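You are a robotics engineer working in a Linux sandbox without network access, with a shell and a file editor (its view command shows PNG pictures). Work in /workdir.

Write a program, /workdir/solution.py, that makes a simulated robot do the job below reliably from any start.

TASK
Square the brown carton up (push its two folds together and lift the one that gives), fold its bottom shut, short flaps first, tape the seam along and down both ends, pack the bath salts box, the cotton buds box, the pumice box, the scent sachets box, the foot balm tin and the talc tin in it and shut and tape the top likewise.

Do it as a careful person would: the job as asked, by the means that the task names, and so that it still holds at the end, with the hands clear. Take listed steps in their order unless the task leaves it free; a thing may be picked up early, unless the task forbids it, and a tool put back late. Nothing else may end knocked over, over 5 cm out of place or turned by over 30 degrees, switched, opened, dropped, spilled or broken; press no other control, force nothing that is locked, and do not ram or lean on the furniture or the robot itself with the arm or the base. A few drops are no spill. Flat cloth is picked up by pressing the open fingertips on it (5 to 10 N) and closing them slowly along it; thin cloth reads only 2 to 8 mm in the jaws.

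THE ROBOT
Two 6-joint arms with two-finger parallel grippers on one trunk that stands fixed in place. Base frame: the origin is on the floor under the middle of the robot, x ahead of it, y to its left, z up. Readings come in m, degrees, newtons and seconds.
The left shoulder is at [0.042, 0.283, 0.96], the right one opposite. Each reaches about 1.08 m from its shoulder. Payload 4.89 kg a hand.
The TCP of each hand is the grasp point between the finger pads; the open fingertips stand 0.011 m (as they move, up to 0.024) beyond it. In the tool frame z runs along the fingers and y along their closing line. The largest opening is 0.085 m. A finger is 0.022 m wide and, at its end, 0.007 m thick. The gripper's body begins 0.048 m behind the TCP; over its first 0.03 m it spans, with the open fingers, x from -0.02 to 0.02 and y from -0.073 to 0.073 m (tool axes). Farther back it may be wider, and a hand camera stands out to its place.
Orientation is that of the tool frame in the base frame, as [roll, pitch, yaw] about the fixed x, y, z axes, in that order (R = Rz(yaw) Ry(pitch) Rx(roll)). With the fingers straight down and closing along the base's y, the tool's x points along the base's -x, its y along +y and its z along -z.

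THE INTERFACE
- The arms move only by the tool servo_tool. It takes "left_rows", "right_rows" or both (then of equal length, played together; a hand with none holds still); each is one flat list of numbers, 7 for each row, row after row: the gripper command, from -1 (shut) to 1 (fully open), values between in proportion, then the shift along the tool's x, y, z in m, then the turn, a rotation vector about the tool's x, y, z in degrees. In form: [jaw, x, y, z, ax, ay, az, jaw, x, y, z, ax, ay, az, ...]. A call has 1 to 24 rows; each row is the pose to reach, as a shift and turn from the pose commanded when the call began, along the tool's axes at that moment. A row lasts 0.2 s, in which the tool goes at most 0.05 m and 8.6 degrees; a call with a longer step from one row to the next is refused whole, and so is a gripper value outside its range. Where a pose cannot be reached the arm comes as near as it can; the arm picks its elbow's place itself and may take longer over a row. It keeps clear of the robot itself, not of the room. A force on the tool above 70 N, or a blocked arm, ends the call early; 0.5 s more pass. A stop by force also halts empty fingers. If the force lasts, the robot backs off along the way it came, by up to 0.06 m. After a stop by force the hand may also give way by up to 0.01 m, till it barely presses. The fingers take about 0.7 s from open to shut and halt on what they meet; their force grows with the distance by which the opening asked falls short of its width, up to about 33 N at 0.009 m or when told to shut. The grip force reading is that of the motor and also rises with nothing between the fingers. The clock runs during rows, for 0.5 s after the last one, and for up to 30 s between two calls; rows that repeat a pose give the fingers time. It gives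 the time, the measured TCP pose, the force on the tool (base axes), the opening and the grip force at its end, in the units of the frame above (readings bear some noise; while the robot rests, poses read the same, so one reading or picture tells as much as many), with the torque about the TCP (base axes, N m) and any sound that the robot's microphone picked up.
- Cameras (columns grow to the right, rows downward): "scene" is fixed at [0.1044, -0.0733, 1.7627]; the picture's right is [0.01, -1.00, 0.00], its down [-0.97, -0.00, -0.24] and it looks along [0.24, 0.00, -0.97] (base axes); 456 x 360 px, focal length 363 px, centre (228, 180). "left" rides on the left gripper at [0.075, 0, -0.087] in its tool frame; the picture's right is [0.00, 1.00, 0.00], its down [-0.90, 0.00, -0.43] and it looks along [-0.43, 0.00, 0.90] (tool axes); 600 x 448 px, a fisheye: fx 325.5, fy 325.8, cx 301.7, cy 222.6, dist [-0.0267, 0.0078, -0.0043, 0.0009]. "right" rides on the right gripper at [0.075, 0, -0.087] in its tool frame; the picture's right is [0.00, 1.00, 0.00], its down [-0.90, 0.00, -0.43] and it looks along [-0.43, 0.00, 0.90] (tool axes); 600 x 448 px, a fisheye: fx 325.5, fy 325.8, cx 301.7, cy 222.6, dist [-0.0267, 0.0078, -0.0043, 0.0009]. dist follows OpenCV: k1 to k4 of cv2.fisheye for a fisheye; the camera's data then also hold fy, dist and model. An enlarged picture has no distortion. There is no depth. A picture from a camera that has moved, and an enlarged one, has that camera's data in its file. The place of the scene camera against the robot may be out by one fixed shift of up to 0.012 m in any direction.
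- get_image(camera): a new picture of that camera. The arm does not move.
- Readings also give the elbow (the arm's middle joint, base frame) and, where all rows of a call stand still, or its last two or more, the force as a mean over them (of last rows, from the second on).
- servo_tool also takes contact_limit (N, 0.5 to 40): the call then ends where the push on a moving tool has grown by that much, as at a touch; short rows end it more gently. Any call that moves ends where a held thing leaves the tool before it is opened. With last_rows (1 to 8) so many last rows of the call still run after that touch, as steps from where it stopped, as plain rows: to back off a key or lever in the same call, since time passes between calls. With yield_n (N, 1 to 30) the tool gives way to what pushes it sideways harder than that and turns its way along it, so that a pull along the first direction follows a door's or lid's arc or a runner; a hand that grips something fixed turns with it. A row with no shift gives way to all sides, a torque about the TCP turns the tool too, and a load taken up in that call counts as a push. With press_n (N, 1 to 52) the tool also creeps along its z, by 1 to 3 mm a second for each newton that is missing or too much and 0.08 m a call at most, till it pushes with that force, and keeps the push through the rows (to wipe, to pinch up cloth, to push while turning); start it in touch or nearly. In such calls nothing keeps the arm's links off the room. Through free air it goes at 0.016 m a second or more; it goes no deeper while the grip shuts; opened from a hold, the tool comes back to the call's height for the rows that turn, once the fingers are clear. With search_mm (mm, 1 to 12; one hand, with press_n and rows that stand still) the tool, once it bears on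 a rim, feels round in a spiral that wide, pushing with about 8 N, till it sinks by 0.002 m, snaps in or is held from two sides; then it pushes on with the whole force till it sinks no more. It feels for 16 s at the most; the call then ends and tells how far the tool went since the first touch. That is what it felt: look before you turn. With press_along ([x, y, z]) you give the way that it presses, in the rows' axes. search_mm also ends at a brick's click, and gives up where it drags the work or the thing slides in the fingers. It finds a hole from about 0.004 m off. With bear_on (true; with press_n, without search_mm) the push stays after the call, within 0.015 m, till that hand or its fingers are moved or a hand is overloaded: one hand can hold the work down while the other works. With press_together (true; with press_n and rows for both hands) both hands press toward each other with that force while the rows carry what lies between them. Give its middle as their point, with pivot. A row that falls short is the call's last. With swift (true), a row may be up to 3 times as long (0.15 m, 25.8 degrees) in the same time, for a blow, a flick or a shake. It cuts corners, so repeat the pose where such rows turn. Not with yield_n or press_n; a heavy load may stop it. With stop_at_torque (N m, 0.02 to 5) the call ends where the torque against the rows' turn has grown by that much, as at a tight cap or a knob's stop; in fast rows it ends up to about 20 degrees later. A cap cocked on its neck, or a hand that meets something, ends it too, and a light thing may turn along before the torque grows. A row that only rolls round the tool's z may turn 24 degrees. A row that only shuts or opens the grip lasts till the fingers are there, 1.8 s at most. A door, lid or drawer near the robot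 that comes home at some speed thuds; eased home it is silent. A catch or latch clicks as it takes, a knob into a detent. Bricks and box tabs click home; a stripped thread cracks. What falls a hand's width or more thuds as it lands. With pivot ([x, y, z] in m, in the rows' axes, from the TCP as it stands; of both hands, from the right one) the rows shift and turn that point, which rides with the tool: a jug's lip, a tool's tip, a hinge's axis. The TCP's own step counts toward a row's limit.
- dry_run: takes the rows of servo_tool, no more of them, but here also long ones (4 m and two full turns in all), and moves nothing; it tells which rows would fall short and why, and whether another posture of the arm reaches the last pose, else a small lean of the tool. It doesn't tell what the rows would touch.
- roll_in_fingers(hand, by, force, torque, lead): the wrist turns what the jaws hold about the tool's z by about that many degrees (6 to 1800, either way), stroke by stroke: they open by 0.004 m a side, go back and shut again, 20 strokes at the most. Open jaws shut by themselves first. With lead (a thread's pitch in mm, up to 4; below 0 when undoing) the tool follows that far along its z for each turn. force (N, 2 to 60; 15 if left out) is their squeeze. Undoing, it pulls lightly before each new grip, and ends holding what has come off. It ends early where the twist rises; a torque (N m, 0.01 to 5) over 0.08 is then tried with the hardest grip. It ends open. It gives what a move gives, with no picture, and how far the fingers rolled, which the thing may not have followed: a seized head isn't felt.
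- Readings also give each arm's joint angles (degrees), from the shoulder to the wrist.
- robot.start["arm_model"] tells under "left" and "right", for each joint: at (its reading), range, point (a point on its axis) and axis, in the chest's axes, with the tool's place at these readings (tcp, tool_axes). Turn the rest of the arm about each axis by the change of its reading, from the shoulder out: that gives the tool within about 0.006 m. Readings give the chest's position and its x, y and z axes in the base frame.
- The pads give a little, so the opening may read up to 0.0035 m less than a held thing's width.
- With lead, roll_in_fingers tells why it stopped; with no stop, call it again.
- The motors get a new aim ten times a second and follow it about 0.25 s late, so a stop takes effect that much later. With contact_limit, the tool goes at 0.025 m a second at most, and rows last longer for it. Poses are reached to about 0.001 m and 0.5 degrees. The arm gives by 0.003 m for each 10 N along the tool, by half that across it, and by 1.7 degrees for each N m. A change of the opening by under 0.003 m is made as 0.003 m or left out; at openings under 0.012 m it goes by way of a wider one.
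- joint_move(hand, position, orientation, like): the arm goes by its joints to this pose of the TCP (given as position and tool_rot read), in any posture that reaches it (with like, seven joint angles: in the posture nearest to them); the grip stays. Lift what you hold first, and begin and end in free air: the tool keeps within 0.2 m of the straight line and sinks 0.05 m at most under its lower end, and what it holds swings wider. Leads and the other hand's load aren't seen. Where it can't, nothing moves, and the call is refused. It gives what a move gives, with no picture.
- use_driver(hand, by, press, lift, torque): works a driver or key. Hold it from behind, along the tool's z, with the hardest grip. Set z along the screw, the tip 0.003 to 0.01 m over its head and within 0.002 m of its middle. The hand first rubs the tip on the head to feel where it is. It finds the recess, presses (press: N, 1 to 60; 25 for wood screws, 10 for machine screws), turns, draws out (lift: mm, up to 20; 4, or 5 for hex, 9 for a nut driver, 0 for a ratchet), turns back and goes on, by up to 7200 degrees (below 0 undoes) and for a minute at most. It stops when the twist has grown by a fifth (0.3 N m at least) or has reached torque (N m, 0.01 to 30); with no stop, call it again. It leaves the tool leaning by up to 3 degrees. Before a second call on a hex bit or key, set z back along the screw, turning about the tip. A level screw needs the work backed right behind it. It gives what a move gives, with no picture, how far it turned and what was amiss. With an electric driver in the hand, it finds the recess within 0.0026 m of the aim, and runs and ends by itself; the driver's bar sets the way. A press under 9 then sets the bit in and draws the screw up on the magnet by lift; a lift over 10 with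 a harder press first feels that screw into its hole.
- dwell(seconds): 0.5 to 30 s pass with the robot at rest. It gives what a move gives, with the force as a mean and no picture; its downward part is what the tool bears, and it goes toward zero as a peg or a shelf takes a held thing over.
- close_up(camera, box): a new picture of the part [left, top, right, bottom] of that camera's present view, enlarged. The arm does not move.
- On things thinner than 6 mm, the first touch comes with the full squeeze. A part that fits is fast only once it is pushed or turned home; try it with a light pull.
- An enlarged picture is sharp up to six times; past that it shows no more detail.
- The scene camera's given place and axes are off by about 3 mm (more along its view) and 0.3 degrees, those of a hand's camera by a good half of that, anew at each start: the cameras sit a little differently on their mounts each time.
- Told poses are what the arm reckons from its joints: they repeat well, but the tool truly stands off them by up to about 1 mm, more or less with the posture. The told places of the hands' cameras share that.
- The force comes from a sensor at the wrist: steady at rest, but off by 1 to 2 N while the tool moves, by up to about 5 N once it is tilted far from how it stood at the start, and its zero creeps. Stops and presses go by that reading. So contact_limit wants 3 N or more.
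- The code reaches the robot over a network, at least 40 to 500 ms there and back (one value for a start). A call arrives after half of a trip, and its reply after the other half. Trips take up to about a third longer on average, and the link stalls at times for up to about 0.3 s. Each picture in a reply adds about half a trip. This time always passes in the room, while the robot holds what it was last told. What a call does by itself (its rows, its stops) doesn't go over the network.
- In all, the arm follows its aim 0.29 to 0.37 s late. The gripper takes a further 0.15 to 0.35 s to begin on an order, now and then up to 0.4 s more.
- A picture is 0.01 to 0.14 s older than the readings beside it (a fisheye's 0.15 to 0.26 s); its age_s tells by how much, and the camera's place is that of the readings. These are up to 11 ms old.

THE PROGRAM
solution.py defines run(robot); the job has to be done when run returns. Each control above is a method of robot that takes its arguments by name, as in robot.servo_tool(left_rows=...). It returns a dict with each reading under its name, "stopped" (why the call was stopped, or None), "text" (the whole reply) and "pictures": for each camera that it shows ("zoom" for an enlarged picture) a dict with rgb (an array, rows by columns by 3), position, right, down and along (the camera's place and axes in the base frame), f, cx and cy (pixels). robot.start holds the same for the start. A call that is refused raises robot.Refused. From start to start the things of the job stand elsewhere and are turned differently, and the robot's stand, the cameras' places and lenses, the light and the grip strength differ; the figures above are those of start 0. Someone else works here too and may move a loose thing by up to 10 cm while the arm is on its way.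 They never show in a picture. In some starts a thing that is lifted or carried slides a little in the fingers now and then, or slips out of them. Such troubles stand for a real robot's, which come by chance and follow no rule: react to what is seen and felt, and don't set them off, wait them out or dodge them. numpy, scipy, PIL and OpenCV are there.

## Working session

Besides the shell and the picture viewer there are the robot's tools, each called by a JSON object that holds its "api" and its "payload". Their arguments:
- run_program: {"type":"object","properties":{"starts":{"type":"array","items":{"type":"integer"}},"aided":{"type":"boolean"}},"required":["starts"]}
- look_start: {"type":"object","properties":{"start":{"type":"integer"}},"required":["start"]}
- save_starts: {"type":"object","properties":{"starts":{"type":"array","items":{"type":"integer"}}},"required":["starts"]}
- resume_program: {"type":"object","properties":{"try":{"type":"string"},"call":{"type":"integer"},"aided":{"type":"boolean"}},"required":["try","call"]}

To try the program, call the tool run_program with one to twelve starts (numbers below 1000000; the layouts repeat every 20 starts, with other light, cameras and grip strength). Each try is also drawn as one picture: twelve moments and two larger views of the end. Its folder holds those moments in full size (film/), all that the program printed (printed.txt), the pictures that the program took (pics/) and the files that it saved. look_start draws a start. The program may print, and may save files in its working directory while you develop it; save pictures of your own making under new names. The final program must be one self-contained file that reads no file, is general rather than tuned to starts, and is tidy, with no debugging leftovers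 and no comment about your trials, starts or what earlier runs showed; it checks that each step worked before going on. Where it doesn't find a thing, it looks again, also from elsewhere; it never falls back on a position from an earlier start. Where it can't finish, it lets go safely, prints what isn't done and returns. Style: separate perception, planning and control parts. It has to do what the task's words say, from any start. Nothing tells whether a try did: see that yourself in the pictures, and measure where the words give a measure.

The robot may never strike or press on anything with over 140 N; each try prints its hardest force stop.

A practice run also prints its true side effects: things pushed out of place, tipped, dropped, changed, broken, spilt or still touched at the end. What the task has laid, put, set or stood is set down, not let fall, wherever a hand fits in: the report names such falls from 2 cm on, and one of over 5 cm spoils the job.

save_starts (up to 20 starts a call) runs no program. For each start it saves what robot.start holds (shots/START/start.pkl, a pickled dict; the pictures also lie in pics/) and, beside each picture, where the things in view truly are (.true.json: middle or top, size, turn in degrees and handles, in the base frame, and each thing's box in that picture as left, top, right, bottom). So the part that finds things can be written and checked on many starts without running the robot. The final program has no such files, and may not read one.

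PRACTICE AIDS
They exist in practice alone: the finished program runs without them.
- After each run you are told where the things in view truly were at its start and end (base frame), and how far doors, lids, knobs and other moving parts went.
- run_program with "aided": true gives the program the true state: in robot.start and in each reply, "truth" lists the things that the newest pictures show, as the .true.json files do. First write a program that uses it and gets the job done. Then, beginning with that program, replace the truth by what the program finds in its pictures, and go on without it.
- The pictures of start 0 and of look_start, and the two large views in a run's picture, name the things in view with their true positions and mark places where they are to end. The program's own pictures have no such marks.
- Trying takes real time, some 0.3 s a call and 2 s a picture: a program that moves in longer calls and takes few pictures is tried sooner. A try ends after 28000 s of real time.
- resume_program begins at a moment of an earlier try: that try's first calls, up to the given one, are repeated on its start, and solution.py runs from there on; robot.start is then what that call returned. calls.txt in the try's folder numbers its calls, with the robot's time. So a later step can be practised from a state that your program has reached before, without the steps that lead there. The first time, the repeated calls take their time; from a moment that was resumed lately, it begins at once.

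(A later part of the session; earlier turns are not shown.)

```bash
cd /workdir && cat src/s3_see.py
```

```text
# ======================================================================================
# Perception
# ======================================================================================

CHROMA = np.array([[1, 0], [-0.5, 0.866], [-0.5, -0.866]], np.float32)
COARSE, FINE = (0.04, 0.025, 0.012), (0.012, 0.006, 0.004, 0.004)    # how far edges are sought, round by round
Found = namedtuple("Found", "thing support merit")    # support: the share of its outline that the pictures bear out


class View:
    """A picture with its camera. What the arms hide in it reads as NaN."""

    def __init__(self, picture, balls, board=None):
        self.origin = np.array(picture["position"], float)
        self.axes = Rotation.from_matrix(np.column_stack([picture[axis] for axis in ("right", "down", "along")])).as_matrix()
        self.focal = np.array([picture["f"], picture.get("fy", picture["f"])])
        self.centre = np.array([picture["cx"], picture["cy"]]) - 0.5
        self.warp = picture["dist"] if picture.get("model") == "fisheye" else None
        self.rgb = cv2.GaussianBlur(np.float32(picture["rgb"]), (0, 0), 0.7)
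        self.tint, self.grey, self.cache = np.zeros(2, np.float32), 130.0, {}
        hidden = np.uint8(self.rgb.max(-1) < 12) | self.cover(self.rims(balls))
        self.rgb[cv2.dilate(hidden, np.ones((5, 5), np.uint8)) > 0] = np.nan
        if board is not None:
            self.balance(board)

    def project(self, points):
        local = (points - self.origin) @ self.axes
        if self.warp is None:
            return self.centre + self.focal * local[..., :2] / np.maximum(local[..., 2:], 0.01)
        aside = np.linalg.norm(local[..., :2], axis=-1, keepdims=True) + 1e-9
        angle = np.minimum(np.arctan2(aside, local[..., 2:]), 1.9)
        angle = angle * (1 + sum(k * angle ** (2 * power + 2) for power, k in enumerate(self.warp)))
        return self.centre + self.focal * angle * local[..., :2] / aside

    def rims(self, balls):
        """The outlines of those balls that lie before the camera, as rings of directions."""
        away = balls[:, :3] - self.origin
        distance = np.linalg.norm(away, axis=-1)
        before = (distance > balls[:, 3] + 0.01) & (away @ self.axes[:, 2] > 0.1 * distance)
        ahead, spread = unit(away[before])[:, None], (balls[:, 3] / distance)[before, None, None]
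        first, angles = unit(np.cross(ahead, (0.3, 0.9, 0.1))), np.arange(0, 360, 30)[:, None]
        ring = first * cos(angles) + np.cross(ahead, first) * sin(angles)
        return self.origin + ahead * np.sqrt(1 - spread ** 2) + ring * spread

    def cover(self, polygons):
        mask = np.zeros(self.rgb.shape[:2], np.uint8)
        for polygon in np.int32(np.clip(self.project(polygons), -3000, 3000) * 16):
            cv2.fillPoly(mask, [polygon], 1, shift=4)
        return mask

    def hide(self, faces):
        """Leave out the part of the picture that shows some known thing."""
        self.rgb[cv2.dilate(self.cover(outline(faces).reshape(len(faces), -1, 3)), np.ones((7, 7), np.uint8)) > 0] = np.nan
        self.cache.clear()

    def balance(self, board):
        """Take the grey board as the measure of the light's colour and strength."""
        colours = self.colours(apply(board, grid(BOARD_HALF - 0.01, 0.015))).reshape(-1, 3)
        colours = colours[np.linalg.norm(np.nan_to_num(chroma(colours), nan=1), axis=-1) < 0.08]
        if len(colours) > 30:
            self.tint, self.grey = np.median(chroma(colours), 0), np.median(colours)
            self.cache.clear()

    def colours(self, points):
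        return sample(self.rgb, self.project(points))

    def likeness(self, colour):
        """An image of how much each pixel is of a colour, from 0 to 1; gloss may turn it white."""
        if colour not in self.cache:
            if colour.hue is None:
                value = 1.6 - self.rgb.mean(-1) / 140
            else:
                along, off = np.moveaxis((chroma(self.rgb) - self.tint) @ np.float32(turned(Z, colour.hue)[:2, :2]), -1, 0)
                value = (along - np.abs(off) * (1.5 if colour.glossy else 1.0)) / colour.depth
            if colour.glossy:
                value = np.maximum(value, 0) + np.clip((self.rgb.min(-1) - self.grey - 25) / max(215 - self.grey, 40), 0, 1)
            self.cache[colour] = np.float32(np.clip(value, 0, 1))
        return self.cache[colour]

    def edges(self, points, colour, reach):
        """Seek the thing's edge across the outline of a model, given as points round each face.

        Gives which points were used, their normals in metres for each pixel, and the gaps (NaN: no edge).
        """
        pixels = self.project(points)
        normals = unit(np.gradient(pixels, axis=2)[..., ::-1] * (1, -1) + 1e-9).reshape(-1, 2)
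        pixels, mask = pixels.reshape(-1, 2), np.float32(self.cover(points.reshape(len(points), -1, 3)))
        sides = sample(mask, pixels - 2.5 * normals) - sample(mask, pixels + 2.5 * normals)
        image = self.likeness(colour)
        used = np.flatnonzero((np.abs(np.nan_to_num(sides)) > 0.9) & np.isfinite(sample(image, pixels)))
        if not len(used):
            return used, np.zeros((0, 2)), np.zeros(0)
        normals = normals[used] * np.sign(sides[used])[:, None]
        scale = np.linalg.norm(points.reshape(-1, 3)[used] - self.origin, axis=-1)[:, None] / self.focal[0]
        shares = np.linspace(-1, 1, 41)
        places = pixels[used, None] + (shares * reach / scale)[..., None] * normals[:, None]
        width = (np.maximum(1.5, reach / scale / 20) * normals)[:, None]
        drops = np.max([np.nan_to_num(sample(each, places - width) - sample(each, places + width))
                        for each in (image, self.likeness(colour._replace(glossy=False)))], 0)
        best = np.argmax(drops * (1 - 0.4 * np.abs(shares)), -1)
        strong = drops[np.arange(len(used)), best] > 0.2
        return used, normals * scale, np.where(strong, shares[best] * reach, np.nan)


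def chroma(rgb):
    return rgb @ CHROMA / (rgb.sum(-1, keepdims=True) + 12)


def sample(image, pixels):
    places = np.float32(pixels).reshape(-1, pixels.shape[-2], 2)
    values = cv2.remap(image, places, None, cv2.INTER_LINEAR, borderValue=(np.nan,) * 3)
    return values.reshape(pixels.shape[:-1] + image.shape[2:])


def grid(half, step):
    """Points on a level rectangle round the origin."""
    xs, ys = np.meshgrid(np.arange(-half[0], half[0] + 1e-6, step), np.arange(-half[1], half[1] + 1e-6, step), indexing="ij")
    return np.stack([xs, ys, 0 * xs], -1)


def mean_seen(values, axis=0):
    """The mean of what is not hidden, or NaN."""
    count = np.isfinite(values).sum(axis)
    return np.nansum(values, axis) / np.where(count, count, np.nan)


def fit(views, faces_at, values, colour, reaches):
    """Move a model onto the edges in some pictures. Its values are x, y and any number of angles."""
    values = np.array(values, float)
    steps = np.diag([0.001, 0.001] + [0.5] * (len(values) - 2))
    for reach in reaches:
        points = outline(faces_at(values))
        nudged = np.array([outline(faces_at(values + step)).reshape(-1, 3) for step in steps])
        lengths = np.linalg.norm(np.gradient(points, axis=2), axis=-1).ravel()
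        parts = []
        for view in views:
            used, normals, gaps = view.edges(points, colour, reach)
            motion = view.project(nudged[:, used]) - view.project(points.reshape(-1, 3)[used])
            parts.append(np.column_stack([lengths[used], gaps, (motion * normals).sum(-1).T]))
        parts = np.concatenate(parts)
        in_view, parts = parts[:, 0].sum(), parts[np.isfinite(parts[:, 1])]
        weights, gaps, slopes = parts[:, 0], parts[:, 1], parts[:, 2:]
        change, left = np.zeros(len(values)), 0 * gaps
        for _ in range(4):
            weighted = slopes * (weights / (1 + (4 * left / reach) ** 2))[:, None]
            change = np.linalg.solve(weighted.T @ slopes + 2e-9 * np.eye(len(values)), weighted.T @ gaps)
            left = gaps - slopes @ change
        values += change @ steps
    met = weights[np.abs(left) < 0.001 + 0.3 * reach].sum()
    return Found(values, met / (in_view + 0.03), met - (in_view - met) / 2)


def best_fit(views, faces_at, starts, colour):
    """Fit roughly from each of the starts, then finely from the best of them."""
    if len(starts) > 1:
        rough = sorted((fit(views, faces_at, start, colour, COARSE) for start in starts), key=lambda found: -found.merit)
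        starts = [found.thing for found in rough[:4]]
    return max((fit(views, faces_at, start, colour, FINE) for start in starts), key=lambda found: found.merit)


def find_rigid(views, faces, colour, frames):
    """Find a rigid thing on the board, beginning at some likely frames."""
    level = frames[0][2, 3]

    def frame_at(values):
        return placed(values[0], values[1], level, values[2])

    found = best_fit(views, lambda values: apply(frame_at(values), faces), [(*f[:2, 3], yaw_of(f)) for f in frames], colour)
    return found._replace(thing=frame_at(found.thing))


def densest(views, colour, area, half, size):
    """The place in a level area where the pictures show most of a colour over a patch of some size."""
    step = size / 12
    points = apply(area, grid(half, step))
    plain = colour._replace(glossy=False)
    share = np.nan_to_num(mean_seen([sample(view.likeness(plain), view.project(points)) for view in views]))
    share = cv2.blur(np.float32(share) ** 2, (12, 12), borderType=cv2.BORDER_CONSTANT)
    return points[np.unravel_index(np.argmax(share), share.shape)]


def around(frame, alongs=(0,), acrosses=(0,), yaws=(0,)):
    return [frame @ placed(x, y, 0, yaw) for x, y, yaw in product(alongs, acrosses, yaws)]


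def search_flat(views, area, half):
    """The flat carton in a level area, not yet knowing which fold gives."""
    place = densest(views, BROWN, area, half, 0.22)
    return find_rigid(views, FLAT_FACES, BROWN, around(pose(place), (-0.04, 0.04), (-0.04, 0.04), range(0, 180, 30)))


def giving_fold_ahead(views, flat):
    """Turn the flat carton's frame so that the slots between the upper flaps lie at its +x."""
    def darkness(x):
        points = [[(x + shift, side * y, 3 * CARD) for y in np.linspace(0.062, 0.118, 12)]
                  for shift in np.linspace(-0.012, 0.012, 25) for side in (1, -1)]
        lines = np.array([np.nan_to_num(view.colours(apply(flat, points)).mean(-1), nan=np.inf) for view in views])
        lines = np.median(lines, -1).reshape(len(views), -1, 2)
        usual = np.median(lines, 1)
        return np.sum(1 - lines.min(1)[np.isfinite(usual)] / usual[np.isfinite(usual)])

    slot = HALF_LENGTH - HALF_WIDTH
    return flat if darkness(slot) >= darkness(-slot) else flat @ turned(Z, 180)


def find_board(views, flat):
    """The dark board under the flat carton."""
    guess = flat @ turned(Z, 90 if flat[0, 1] > 0 else -90)
    return find_rigid(views, BOARD_FACES, DARK, around(guess, (-0.05, 0, 0.05), np.arange(-0.18, 0.19, 0.06), (-12, 0, 12)))


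def search_gun(views, board):
    level = board @ pose(GUN_HALF[2] * Z)
    hub = densest(views, RED, level @ pose(0.026 * Z), BOARD_HALF + 0.05, 0.055)
    frames = [placed(hub[0], hub[1], level[2, 3], yaw) @ pose(-GUN_ROLL) for yaw in range(0, 360, 20)]
    return find_rigid(views, GUN_RED_FACES, RED, frames)


def roller_gauge(view, close, gun):
    """A reading of a held gun that changes as its roller moves in the gun's frame.

    The handle's end shows how it slides along; a close view of its width shows how it turns between the pads.
    """
    def border(seen_in, start, across, along, first, last):
        steps = np.arange(first, last, 0.00005)
        colours = seen_in.colours(apply(gun, start + steps[:, None] * across + np.linspace(-1, 1, 15)[:, None, None] * along))
        change = np.nan_to_num(np.linalg.norm(colours[:, 10:] - colours[:, :-10], axis=-1))
        return steps[5 + np.argmax(np.median(change, 0))]

    end = border(view, GUN_GRIP + GUN_MARK * Z, X, 0.005 * Y, 0.012, 0.042)
    width = sum(border(close, GUN_MARK, side, 0.008 * X, 0.008, 0.0135) for side in (Y, -Y))
    rise = np.log(width) * (apply(np.linalg.inv(gun), [close.origin])[0] - GUN_MARK)[2]
    return np.array([0.8 * end, 0, rise * (GUN_ROLLER - GUN_GRIP)[0] / (GUN_MARK - GUN_GRIP)[0]])


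def search_good(views, board, name):
    good = GOODS[name]
    place = densest(views, good.colour, board @ pose(good.size[2] * Z), BOARD_HALF + 0.02, good.size[1])
    frames = around(pose((place[0], place[1], BOARD_Z)), yaws=(0, 0) if good.round else range(0, 180, 30))
    return find_rigid(views, RIGID[name].faces, good.colour, frames)


def search(views, board, name):
    if name == FLAT:
        return search_flat(views, board, BOARD_HALF)
    return search_gun(views, board) if name == GUN else search_good(views, board, name)


def tape_seen(views, carton):
    """The shares of the seam and of the upper parts of both end walls whose colour shows tape."""
    def shows(view, point, normal):
        line = apply(carton.mouth(), point + np.outer((-0.01, -0.006, 0.006, 0.01, -0.05, -0.045, 0.045, 0.05), Y))
        middle, sides = np.median(chroma(view.colours(line)).reshape(2, 4, 2), 1)
        return unit(view.origin - line[0]) @ carton.mouth()[:3, :3] @ normal > 0.25 and np.linalg.norm(middle - sides) > 0.03

    parts = [(np.linspace((-0.1, 0, CARD), (0.1, 0, CARD), 11), Z)]
    parts += [(end * (HALF_LENGTH + CARD) - np.outer(np.linspace(0.01, 0.04, 6), Z), end) for end in (X, -X)]
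    return [np.mean([any(shows(view, point, normal) for view in views) for point in points]) for points, normal in parts]


def find_carton(views, carton, wide=False):
    """The opened carton near where it is thought to be; its skew is sought while no flap holds it."""
    count = 3 if any(carton.top + carton.bottom) else 4

    def carton_at(values):
        return Carton(*values, *carton[count:])

    shifts = product((-0.1, -0.05, 0, 0.05, 0.1), (-0.1, -0.05, 0, 0.05, 0.1), (-15, 15)) if wide else [(0, 0, 0)] * 2
    starts = [np.add(carton[:count], (*shift, 0)[:count]) for shift in shifts]
    found = best_fit(views, lambda values: carton_at(values).faces(), starts, BROWN)
    return found._replace(thing=carton_at(found.thing))
```

```bash
cd /workdir && cat src/s4_arm.py src/s5_moves.py | head -c 29000
```

```text
# ======================================================================================
# Planning: the arms and what they must keep clear of
# ======================================================================================

SIDE = {"left": 1.0, "right": -1.0}
SHOULDER = {hand: np.array([0.06, 0.42 * side, 0.96]) for hand, side in SIDE.items()}
UPPER_ARM, FOREARM, WRIST_OFFSET, WRIST, HAND_LENGTH = 0.425, 0.3922, 0.1337, 0.100, 0.242
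JOINT_LOW = np.array([-165.0, -90, 12, -62, -168, -172])
JOINT_HIGH = np.array([165.0, 108, 160, 269, 168, 172])
LEAST_SWING = 10        # nearer to zero the wrist locks
MOST_OPEN = 0.085
LINK_MARGIN = 0.008     # the robot halts by itself before its links meet
TRUNK = [Box(pose((-0.12, 0, 0.4)), np.array([0.3, 0.7, 0.405])),       # deck
         Box(pose((-0.063, 0, 1.3)), np.array([0.035, 0.035, 0.5])),    # mast
         Box(pose((0, 0, 1.8)), np.array([0.2, 0.2, 0.1]))]             # scene camera


def finger_length(opening):
    """How far the fingertips stand beyond the TCP."""
    return np.interp(opening, [0, 0.0425, 0.051, 0.06, 0.073, MOST_OPEN], [0.0235, 0.0215, 0.0206, 0.0187, 0.0155, 0.011])


def forward(hand, joints):
    """Tool poses for rows of six joint angles, and the links as (start, end, radius, balls)."""
    side = SIDE[hand]
    pan, lift, elbow, pitch, swing, roll = np.moveaxis(joints, -1, 0)[..., None]
    out, across = X * cos(pan) - side * Y * sin(pan), Y * cos(pan) + side * X * sin(pan)
    upper, fore, wrist = (out * sin(a) + Z * cos(a) for a in (lift, lift + elbow, lift + elbow - pitch + 90))
    inward = -side * across
    shoulder = SHOULDER[hand] + 0 * out
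    knee = shoulder + UPPER_ARM * upper
    wrist1 = knee + FOREARM * fore
    wrist2 = wrist1 + WRIST_OFFSET * inward
    wrist3 = wrist2 + WRIST * wrist
    z = inward * cos(swing) + np.cross(across, wrist) * sin(swing)
    x = side * np.cross(z, wrist) * sin(roll) - wrist * cos(roll)
    links = (
        (shoulder, shoulder + 0.158 * inward, 0.06, 5),
        (shoulder + 0.138 * inward, shoulder + 0.138 * inward + 0.4 * upper, 0.05, 12),
        (knee + 0.027 * inward, knee + 0.147 * inward, 0.055, 4),
        (knee + 0.007 * inward + 0.01 * fore, wrist1 + 0.007 * inward, 0.039, 14),
        (wrist1 - 0.013 * inward, wrist1 + 0.127 * inward, 0.041, 6),
        (wrist2 - 0.01 * wrist, wrist2 + 0.11 * wrist, 0.041, 5),
        (wrist3 - 0.02 * z, wrist3 + 0.06 * z, 0.041, 4),
    )
    return pose(wrist3 + HAND_LENGTH * z, np.stack([x, np.cross(z, x), z], -1)), links


def inverse(hand, tools, bend=1):
    """Joint angles for tool poses, with the elbow up and the wrist bent either way; NaN if out of reach."""
    side, x, z = SIDE[hand], tools[..., :3, 0], tools[..., :3, 2]

    def dot(a, b):
        return (a * b).sum(-1)

    centre = tools[..., :3, 3] - HAND_LENGTH * z - SHOULDER[hand]
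    with np.errstate(invalid="ignore", divide="ignore"):
        heading = np.arctan2(centre[..., 1], centre[..., 0])
        heading = heading + side * np.arcsin(WRIST_OFFSET / np.linalg.norm(centre[..., :2], axis=-1))
        out = X * np.cos(heading)[..., None] + Y * np.sin(heading)[..., None]
        across = np.cross(Z, out)
        wrist = np.expand_dims(bend, -1) * unit(np.cross(z, across))
        reach, rise = dot(centre - WRIST * wrist, out), (centre - WRIST * wrist)[..., 2]
        elbow = np.arccos((reach ** 2 + rise ** 2 - UPPER_ARM ** 2 - FOREARM ** 2) / (2 * UPPER_ARM * FOREARM))
        lift = np.arctan2(reach, rise) - np.arctan2(FOREARM * np.sin(elbow), UPPER_ARM + FOREARM * np.cos(elbow))
        pitch = lift + elbow + np.pi / 2 - np.arctan2(dot(wrist, out), wrist[..., 2])
        swing = bend * np.arccos(-side * dot(across, z))
        roll = np.arctan2(side * dot(np.cross(z, wrist), x), -dot(wrist, x))
        joints = np.degrees(np.stack([-side * heading, lift, elbow, pitch, swing, roll], -1))
        joints[..., 3] = (joints[..., 3] + 76.5) % 360 - 76.5
    return joints


def joint_room(joints):
    """What is left before a joint meets its limit; a degree counts as two millimetres."""
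    return 0.002 * np.nan_to_num(np.minimum(joints - JOINT_LOW, JOINT_HIGH - joints).min(-1), nan=-90)


@lru_cache(maxsize=None)
def hand_balls(opening):
    """Balls (x, y, z, radius in tool axes) that cover a hand; the last twelve are its fingers."""
    half, tip = opening / 2, finger_length(opening)
    knuckle = np.array([np.interp(opening, [0, 0.05], [0.054, 0.061]),
                        np.interp(opening, [0, 0.05, MOST_OPEN], [-0.066, -0.079, -0.089])])
    link = np.linspace(knuckle, (half + 0.023, tip - 0.051), 3)
    balls = [(0, 0, -0.16, 0.039), (0, 0, -0.125, 0.039), (0.08, 0, -0.1, 0.021), (0.052, 0, -0.117, 0.01),
             (-0.04, 0, -0.095, 0.018), (-0.04, 0, -0.112, 0.018), (0, 0.02, -0.078, 0.021), (0, -0.02, -0.078, 0.021)]
    balls += [(x, side * y, z, 0.008) for x in (-0.008, 0.008) for side in (1, -1) for y, z in link]
    balls += [(x, side * (half + y), tip - back, r) for x in (-0.005, 0.005) for side in (1, -1)
              for y, back, r in ((0.0065, 0.034, 0.007), (0.0065, 0.019, 0.007), (0.004, 0.005, 0.005))]
    return np.array(balls)


def carried(frames, balls):
    points = apply(frames, balls[..., :3])
    return np.concatenate([points, np.broadcast_to(balls[..., 3:], points.shape[:-1] + (1,))], -1)


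def box_gap(balls, boxes):
    """Least gap between a set of balls and some boxes, for each row of balls."""
    gap = np.full(balls.shape[:-2], np.inf)
    for box in boxes:
        over = np.abs(apply(np.linalg.inv(box.frame), balls[..., :3])) - box.half
        distance = np.linalg.norm(np.maximum(over, 0), axis=-1) + np.minimum(over.max(-1), 0)
        gap = np.minimum(gap, (distance - balls[..., 3]).min(-1, initial=np.inf))
    return gap


def ball_gap(first, second):
    """Least gap between two sets of balls, for each row of them."""
    first, second = np.float32(first), np.float32(second)
    a, b = first[..., :3], second[..., :3]
    square = (a * a).sum(-1)[..., None] + (b * b).sum(-1)[..., None, :] - 2 * a @ np.swapaxes(b, -1, -2)
    return (np.sqrt(np.maximum(square, 0)) - first[..., 3:] - second[..., None, :, 3]).min((-1, -2))


class Arm:
    """One arm in a number of postures, as balls. A load is given as balls in the tool's axes."""

    def __init__(self, hand, joints, openings, load=None):
        tools, links = forward(hand, np.nan_to_num(joints))
        self.joints, self.tools = joints, tools
        self.links = np.concatenate([
            np.insert(np.moveaxis(np.linspace(start, end, count), 0, -2), 3, radius + LINK_MARGIN, -1)
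            for start, end, radius, count in links], -2)
        self.end = carried(tools, np.array([hand_balls(round(opening, 3)) for opening in np.ravel(openings).tolist()]))
        self.body = np.concatenate([self.links, self.end[:, :-12]], -2)
        if load is not None:
            self.end = np.concatenate([self.end, carried(tools, load)], -2)
        self.balls = np.concatenate([self.links, self.end], -2)
        self.wide = carried(tools, hand_balls(MOST_OPEN)[8:])      # the robot itself takes its fingers for open

    def gap(self, other):
        return np.minimum.reduce([ball_gap(self.balls, other.balls), ball_gap(self.wide, other.links), ball_gap(other.wide, self.links)])

    def own_room(self):
        """Clearance from its joints' limits, from itself and from the trunk."""
        return np.minimum.reduce([
            joint_room(self.joints),
            ball_gap(self.end, self.links[:, :35]) + LINK_MARGIN,
            ball_gap(self.links[:, 35:], self.links[:, :13]),
            box_gap(self.balls[:, 17:], TRUNK)])


def level_room(balls):
    """Clearance from the level of the board."""
    return (balls[..., 2] - balls[..., 3]).min(-1) - BOARD_Z


def behind(board):
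    """The space behind the board, where the leaflet leans: it is left alone."""
    return [Box(board @ pose((0.2425, 0, 0.1245)) @ turned(Y, 27) @ pose(0.04 * X), np.array([0.04, 0.46, 0.149])),
            Box(board @ pose((0.38, 0, 0.122)), np.array([0.07, 0.46, 0.135]))]


# ======================================================================================
# Planning: the hand poses of each step, in the frame of the thing worked on
# ======================================================================================

Key = namedtuple("Key", "tool opening")

# One way to do a step. phases is a list of lists of rows; a row gives a Key for one hand or both.
# bends tells for each hand which way its wrist is bent, load what the left hand holds.
Option = namedtuple("Option", "phases bends style load", defaults=(None, None))
UNBENT = {"left": 1, "right": 1}


def fingertips(point, back, camera_side, opening):
    """The hand with the middle of its fingertips at point, its wrist toward back."""
    z = -unit(back)
    x = unit(camera_side - z * (camera_side @ z))
    return Key(pose(point - z * finger_length(opening), np.column_stack([x, np.cross(z, x), z])), opening)


def leaning(out, angle):
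    """The upright leant toward a level direction, and that direction dipped by as much."""
    return Z * cos(angle) + out * sin(angle), out * cos(angle) - Z * sin(angle)


def moved(key, shift=0 * Z, opening=None):
    return Key(pose(shift) @ key.tool, key.opening if opening is None else opening)


def raised(row, height):
    return {hand: moved(key, height * Z) for hand, key in row.items()}


def within(frame, rows):
    return [{hand: Key(frame @ key.tool, key.opening) for hand, key in row.items()} for row in rows]


# ---- The flat carton

CREASE = np.array([HALF_WIDTH - HALF_LENGTH, 0, CARD])      # between the two lower panels

# The angles of the long and the short lower panel to the board, and the squeeze on each fold.
# The creases spring back, so the carton is bent well past square.
SQUARING = stages((0, 2, 0, 0.0035), (4, 10, 0, 0.003), (6, 22, 0, 0.001), (4, 30, 5, 0.001), (5, 33, 20, 0.001),
                  (7, 35, 40, 0.001), (4, 38, 52, 0.001), (6, 42, 68, 0.001), (6, 45, 85, 0.001), (2, 46, 89, 0.001))
LOWERING = stages((0, 46, 89, 0.001), (7, 38, 70, 0.001), (9, 20, 70, 0.001), (7, 6, 72, 0.001), (2, 3, 66, 0))


def drag_options(shift):
    """One hand pressed on the flat carton slides it: ready, touch, slide, leave."""
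    options = []
    for hand, camera in product(HANDS, (X, -X)):
        start = fingertips(CREASE + 2 * CARD * Z, Z, camera, 0.051)
        keys = moved(start, 0.04 * Z), start, moved(start, shift), moved(start, shift + 0.04 * Z)
        options.append(Option([[{hand: key}] for key in keys], {hand: 1}))
    return options


def squaring_option(hands):
    """The first hand takes the fold that gives: ready, beside, push, lift, lower, leave."""
    def row(long_angle, short_angle, squeeze):
        giving = CREASE + 2 * HALF_LENGTH * (X * cos(long_angle) + Z * sin(long_angle))
        other = CREASE + 2 * HALF_WIDTH * (Z * sin(short_angle) - X * cos(short_angle))
        outward = unit(giving - other) * (CARD * sin((long_angle + short_angle) / 2) - squeeze)
        keys = []
        for fold, end, angle, below in ((giving + outward, X, short_angle, 0.0025), (other - outward, -X, long_angle, 0.0015)):
            back, out = leaning(end, max(0.0, angle - 70))
            keys.append(fingertips(fold + 0.011 * out - below * back, back, out, 0.051))
        return dict(zip(hands, keys))

    beside, lowered = row(0.3, 0, -0.011), row(*LOWERING[-1])
    leave = [{hand: moved(lowered[hand], (out, 0, up)) for hand, (out, up) in zip(hands, shifts)}
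             for shifts in (((0.015, 0), (-0.04, 0)), ((0.015, 0.06), (-0.06, 0.01)), ((0.015, 0.15), (-0.06, 0.06)))]
    return Option([[raised(beside, 0.06)], [beside], [row(0.3, 0, SQUARING[0][2])],
                   [row(*values) for values in SQUARING], [row(*values) for values in LOWERING], leave], UNBENT)


# ---- Carrying and turning the carton

def carrying(start, end, share, lift=0.0):
    """The carton's frame on its way between two resting places, which may lie a quarter roll apart."""
    first, last, roll = start.frame(), end.frame(), end.roll - start.roll
    frame = blend(first, last, share)
    if roll:
        frame[2, 3] = BOARD_Z + start.height() * cos(90 * share) + end.height() * sin(90 * share)
    return pose(lift * Z) @ frame @ turned(X, roll * share)


Clasp = namedtuple("Clasp", "roll lean camera bend")


def clasp(hand, style, gap):
    """A hand's fingertips on the middle of its end wall, in the carton's frame."""
    out = -SIDE[hand] * X
    back, under = (turned(X, style.roll)[:3, :3] @ way for way in leaning(out, style.lean))
    return fingertips(out * (HALF_LENGTH + CARD + gap) + 0.011 * under, back, style.camera * under, 0.055)


def carry_option(start, end, styles, squeeze=0.0025, count=2):
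    """In the base frame: ready, beside, clasp, carry in a number of rows, set down, leave."""
    def at(share, gap, lift=0.0):
        return within(carrying(start, end, share, lift), [{hand: clasp(hand, style, gap) for hand, style in styles.items()}])

    carry = [at(share, -squeeze, 0.006)[0] for share in np.linspace(0, 1, count + 1)]
    return Option([at(0, 0.035, 0.05), at(0, 0.03), at(0, -squeeze), carry, at(1, -squeeze), at(1, 0.03) + at(1, 0.035, 0.05)],
                  {hand: style.bend for hand, style in styles.items()}, styles)


def carry_options(start, end, hand):
    """The ways in which one hand can take its part in carrying."""
    rolls = (start.roll - end.roll) / 2 + np.array([0, -15, 15, -30, 30, -45, 45])
    walls = carried(np.linalg.inv(start.frame()), surface(start.faces()))
    styles = [Clasp(roll, lean, camera, bend) for bend in (1, -1) for roll in rolls
              for lean, camera in ((38, 1), (48, -1), (28, 1), (55, 1), (65, -1))
              if ball_gap(carried(clasp(hand, Clasp(roll, lean, camera, bend), 0).tool, hand_balls(0.055)[:-12]), walls) > 0.006]
    return [carry_option(start, end, {hand: style}) for style in styles]


# ---- The flaps. These poses are given in the carton's mouth frame.

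def flap_axes(out, angle):
    """The direction from a flap's crease to its edge, and that of its outer face."""
    return leaning(out, -angle)


def short_flaps_option(skew, deepest):
    """Both hands square the carton by its short flaps and fold them: ready, beside, fold, leave."""
    def row(angle, gap=0.0, turn=0.0):
        keys = {}
        for hand in HANDS:
            end = -SIDE[hand] * X
            out = turned(Z, turn)[:3, :3] @ end
            (along, normal), (back, side) = flap_axes(out, angle), leaning(out, 25)
            point = end * HALF_LENGTH - SHORT_DROP * Z + 0.062 * along + normal * (CARD / 2 + gap + 0.011 * abs(side @ normal))
            keys[hand] = fingertips(point, back, side, 0.0595)
        return keys

    fold = stages((0, 0, 0.01, skew), (2, 0, 0, skew), (3, 3, 0, skew), (4, 6, 0, 0), (round(deepest / 5), deepest, 0, 0))
    leave = [row(angle) for angle in np.arange(deepest, 55, -10)] + [raised(row(55, 0.01), 0.06)]
    return Option([[raised(row(0, 0.025, skew), 0.05)], [row(0, 0.025, skew)], [row(*values) for values in fold], leave], UNBENT)


def long_flaps_option(pincher, first, keep_camera, push_camera, bend):
    """One hand keeps the short flaps down while the other folds a long flap by its end; the first
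    then pushes the second long flap and presses both: ready, keep, pinch, fold, cross over, push,
    let go, press, leave. Its fingers barely span the short flaps, so they catch one after the other.
    """
    keeper, end = HANDS[pincher == "left"], -SIDE[pincher] * X

    def keep(height, shift=0.0, lean=0):
        point = -0.022 * first * Y + height * Z - shift * end
        return {keeper: fingertips(point, leaning(-end, lean)[0], keep_camera * Y, MOST_OPEN)}

    def pinch(angle, away=0.0, opening=0.0):
        along, normal = flap_axes(first * Y, angle)
        back = along * cos(60) + end * sin(60)
        centre = first * HALF_WIDTH * Y + normal * CARD / 2 + 0.061 * along + 0.103 * end + away * back
        return {pincher: fingertips(centre - finger_length(opening) * back, back, end, opening)}

    def push(angle, gap=0.0, up=0.0):
        along, normal = flap_axes(-first * Y, angle)
        point = -first * (HALF_WIDTH - 0.02) * Y + 0.055 * along + normal * (CARD + gap) + up * Z - 0.01 * end
        return {keeper: fingertips(point, Z, push_camera * X, 0.04)}

    above, over = keep(0.1)[keeper], push(0, 0.015, 0.045)[keeper]
    cross = [{keeper: Key(blend(above.tool, over.tool, share), over.opening)} for share in (0.5, 1)]
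    return Option([
        [{**keep(0.1, 0.007, 16), **pinch(0, 0.07, 0.04)}],
        [{**keep(0.06, 0.007, 16), **pinch(0, 0, 0.04)}, keep(0.028, 0.007, 16), keep(0.026, -0.006, 16), keep(0.012, -0.004), keep(-0.007)],
        [pinch(0)],
        [pinch(angle) for angle in range(5, 71, 5)],
        [keep(0.1)] + cross + [push(0, 0.015)],
        [push(0, 0.007)] + [push(angle) for angle in range(0, 71, 5)],
        [pinch(70, 0, 0.013)] * 3 + [pinch(70, 0.07, 0.013)],
        [push(angle) for angle in (75, 80, 85, 88, 90)],
        [push(90, 0, 0.08)]], {pincher: bend, keeper: 1}, (pincher, keeper))


LONG_FLAPS_OPTIONS = [long_flaps_option(*style) for style in product(HANDS, *[(1, -1)] * 4)]


# ---- The tape. Strokes run from the right hand's end to the left hand's; these poses are given in
# the mouth frame turned round, so that x runs with the stroke.

STROKE = turned(Z, 180)
STROKE_BEND, GUN_TIP = -1, 60
WALL_AT, TOP_AT = HALF_LENGTH + CARD + ROLLER_RADIUS, CARD + ROLLER_RADIUS    # the roller's middle in touch
LEG, WALL_TOP, TOP_START, HAND_OVER, TOP_END = 0.056, -0.014, -0.099, -0.055, 0.107
START_SLOPE, TOP_SLOPE, LATE_SLOPE, END_SLOPE = 48, 63, 75, 159
GIVE_ALONG, GIVE_ACROSS = 0.0003, 0.002    # m/N at the roller, along and across its line to the grip
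GUN_BALLS = np.array([(x, GUN_GRIP[1], 0, 0.017) for x in np.linspace(-0.14, -0.04, 5)]
                     + [(*(GUN_ROLL + 0.028 * (X * cos(a) + Y * sin(a))), 0.032) for a in range(0, 360, 60)]
                     + [(0.1, -0.03, 0, 0.03), (0.128, -0.04, 0, 0.029)])

# The roller's way: along, height, slope. Round a corner it goes clear, as it would catch in the creases.
FIRST_WALL = stages((0, -WALL_AT, -LEG, START_SLOPE), (2, -WALL_AT, -0.005, START_SLOPE))
FIRST_CORNER = stages((0, -WALL_AT - 0.004, -0.003, START_SLOPE), (2, -WALL_AT - 0.003, 0.012, 54), (2, 0.005 - WALL_AT, 0.021, 60),
                      (2, TOP_START, TOP_AT + 0.007, TOP_SLOPE))
EARLY_SEAM = stages((0, TOP_START, TOP_AT, TOP_SLOPE), (2, HAND_OVER, TOP_AT, TOP_SLOPE))
LATE_SEAM = stages((0, HAND_OVER, TOP_AT, TOP_SLOPE), (6, 0.092, TOP_AT, 74), (1, TOP_END, TOP_AT, LATE_SLOPE))
SECOND_CORNER = stages((0, 0.109, TOP_AT + 0.004, 78), (4, 0.121, TOP_AT + 0.002, 105), (4, WALL_AT + 0.006, 0.005, 130),
                       (4, WALL_AT + 0.006, WALL_TOP, END_SLOPE))
SECOND_WALL = stages((0, WALL_AT, WALL_TOP, END_SLOPE), (2, WALL_AT, -LEG, END_SLOPE))
TEARING = stages((0, WALL_AT + 0.005, -LEG, END_SLOPE), (4, WALL_AT + 0.03, -LEG, 135), (5, WALL_AT + 0.08, 0.03, 125))


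def gun_in_hand(lean):
    """The gun's frame in the axes of a hand that took its handle, leaning toward the handle's end."""
    back, side = leaning(-X, lean)
    return np.linalg.inv(fingertips(GUN_GRIP - finger_length(0) * back, back, side, 0).tool)


def gun_options(in_hand):
    """In the gun's frame: ready, at the handle, tipped, lifted.

    The pads cannot hold the gun level by its handle, so it is tipped on its rim before it leaves the board.
    """
    def row(opening, height=0.0, share=0.0, yaw=0, back=0.0):
        frame = placed(*(GUN_GRIP - share * back * X), share * yaw) @ turned(X, -share * GUN_TIP) @ pose(-GUN_GRIP)
        height += max(0.0, -GUN_HALF[2] - apply(frame, [GUN_RIM])[0, 2])
        return {"left": Key(pose(height * Z) @ frame @ np.linalg.inv(in_hand), opening)}

    return [Option([[row(0.055, 0.07)], [row(0.055)], [row(0.0, 0.0, share, *way) for share in np.linspace(0, 1, 16)],
                    [row(0.0, 0.07, 1, *way)]], {"left": 1}, None, carried(in_hand, GUN_BALLS))
            for way in ((0, 0), (25, 0), (25, 0.06), (50, 0), (50, 0.06), (25, 0.11))]


def gun_axes(slope):
    """slope is the angle by which the gun points below the direction of the stroke."""
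    return np.column_stack([X * cos(slope) - Z * sin(slope), -X * sin(slope) - Z * cos(slope), Y])


def rolling(in_hand, along, height, slope, push=0 * Z):
    """The left hand with the gun's roller at a place on the seam's plane, pushing with a force."""
    gun = pose(X * along + Z * height, gun_axes(slope)) @ pose(-GUN_ROLLER)
    return {"left": Key(pose(gun_give(slope) @ push) @ gun @ np.linalg.inv(in_hand), 0.0)}


def gun_give(slope):
    """How far the hand must go past the touch for each newton of push."""
    lever = gun_axes(slope) @ unit(GUN_ROLLER - GUN_GRIP)
    return GIVE_ACROSS * np.eye(3) + (GIVE_ALONG - GIVE_ACROSS) * np.outer(lever, lever)


def holding(along, across, heading, lean, camera, opening):
    """The right hand with its fingertips on the shut flaps."""
    back, side = leaning(X * cos(heading) + Y * sin(heading), lean)
    return fingertips(np.array([along, across, CARD + 0.011 * sin(lean)]), back, camera * side, opening)


def taping_parts(in_hand):
    """Options for the gun's whole way, for the hand that holds both flaps down at first, and for
    the hand that holds the carton from beside the tape once that keeps them shut.
    """
    def gun(*places):
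        return [rolling(in_hand, *place) for place in places]

    def helped(keys, rows):
        clear = [key for key in keys if box_gap(carried(key.tool, hand_balls(key.opening)[:-12]), [shut]) > 0.008]
        return [Option([[{**rows[0], "right": moved(key, 0.07 * Z)}], [{"right": key}]] + [[row] for row in rows[1:]],
                       {"left": STROKE_BEND, "right": bend}, key, load) for key in clear for bend in (1, -1)]

    load, shut = carried(in_hand, GUN_BALLS), Box(pose(-0.1 * Z), np.array([HALF_LENGTH + CARD, HALF_WIDTH + CARD, 0.1 + CARD]))
    before = gun((-WALL_AT - 0.03, -LEG, START_SLOPE), FIRST_CORNER[0], FIRST_CORNER[-1], EARLY_SEAM[-1])
    after = before[-1:] + gun(LATE_SEAM[3], *SECOND_CORNER[::4], TEARING[0], TEARING[-1])
    holders = [holding(along, 0, heading, lean, camera, 0.08)
               for along, heading, lean, camera in product((0.05, 0.085), (0, -25, -45, -135), (0, 20, 35), (1, -1))]
    braces = [holding(along, -0.055, heading, lean, camera, 0.021)
              for along, heading, lean, camera in product((-0.04, 0.03), (-60, -90, -120), (35, 50, 65), (1, -1))]
    return ([Option([[row] for row in before + after], {"left": STROKE_BEND}, None, load)],
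            helped(holders, before), helped(braces, after))


# ---- The goods

HOVER = 0.01        # from this height a thing is set down by touch


def good_balls(name):
    length, width, height = GOODS[name].size
    return np.array([(x * (length - height) / 2, y * (width - height) / 2, height / 2, 0.7 * height) for x in (1, -1) for y in (1, -1)])


def good_grip(name, lean, camera):
    """A hand round a good's width, in the good's frame."""
    _, width, height = GOODS[name].size
    back, side = leaning(X, lean)
    return fingertips((height - 0.022 + 0.007 * abs(sin(lean))) * Z, back, camera * side, width)


def pick_option(hand, grip, yaw, spare):
    """In the good's frame, with the fingers wider than it by spare: ready, round it, lifted."""
    key = Key(turned(Z, yaw) @ grip.tool, grip.opening + spare)
    return Option([[{hand: moved(key, height * Z)}] for height in (0.07, 0, 0.07)], {hand: 1}, grip)


def place_options(name, hand, level):
    """In the carton's frame, onto something at a level: ready, low, over its place, leave. The way in keeps off the end wall."""
    walls = [Box(pose(side * (half + 0.05) * axis + FLAP / 2 * Z), (0.15, 0.15, HALF_HEIGHT + FLAP / 2) - 0.1 * axis)
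             for side in (1, -1) for half, axis in ((HALF_LENGTH - 0.002, X), (HALF_WIDTH, Y))]
    place, low, top = GOODS[name].place, level + HOVER, HALF_HEIGHT + FLAP + 0.03
    entry = place - 0.015 * round(place / 0.07)
    options = []
    for lean, camera in product(range(-36, 37, 12), (1, -1)):
        grip = good_grip(name, lean, camera)
        keys = [moved(grip, (x, 0, z)) for x, z in ((entry, top), (entry, low), (place, low), (place, top))]
        way = np.linspace(keys[3].tool, moved(keys[2], -HOVER * Z).tool, 6)
        if box_gap(carried(way, hand_balls(0.055)), walls).min() > 0.004:
            options.append(Option([[{hand: key}] for key in keys], {hand: 1}, grip))
    return options
```

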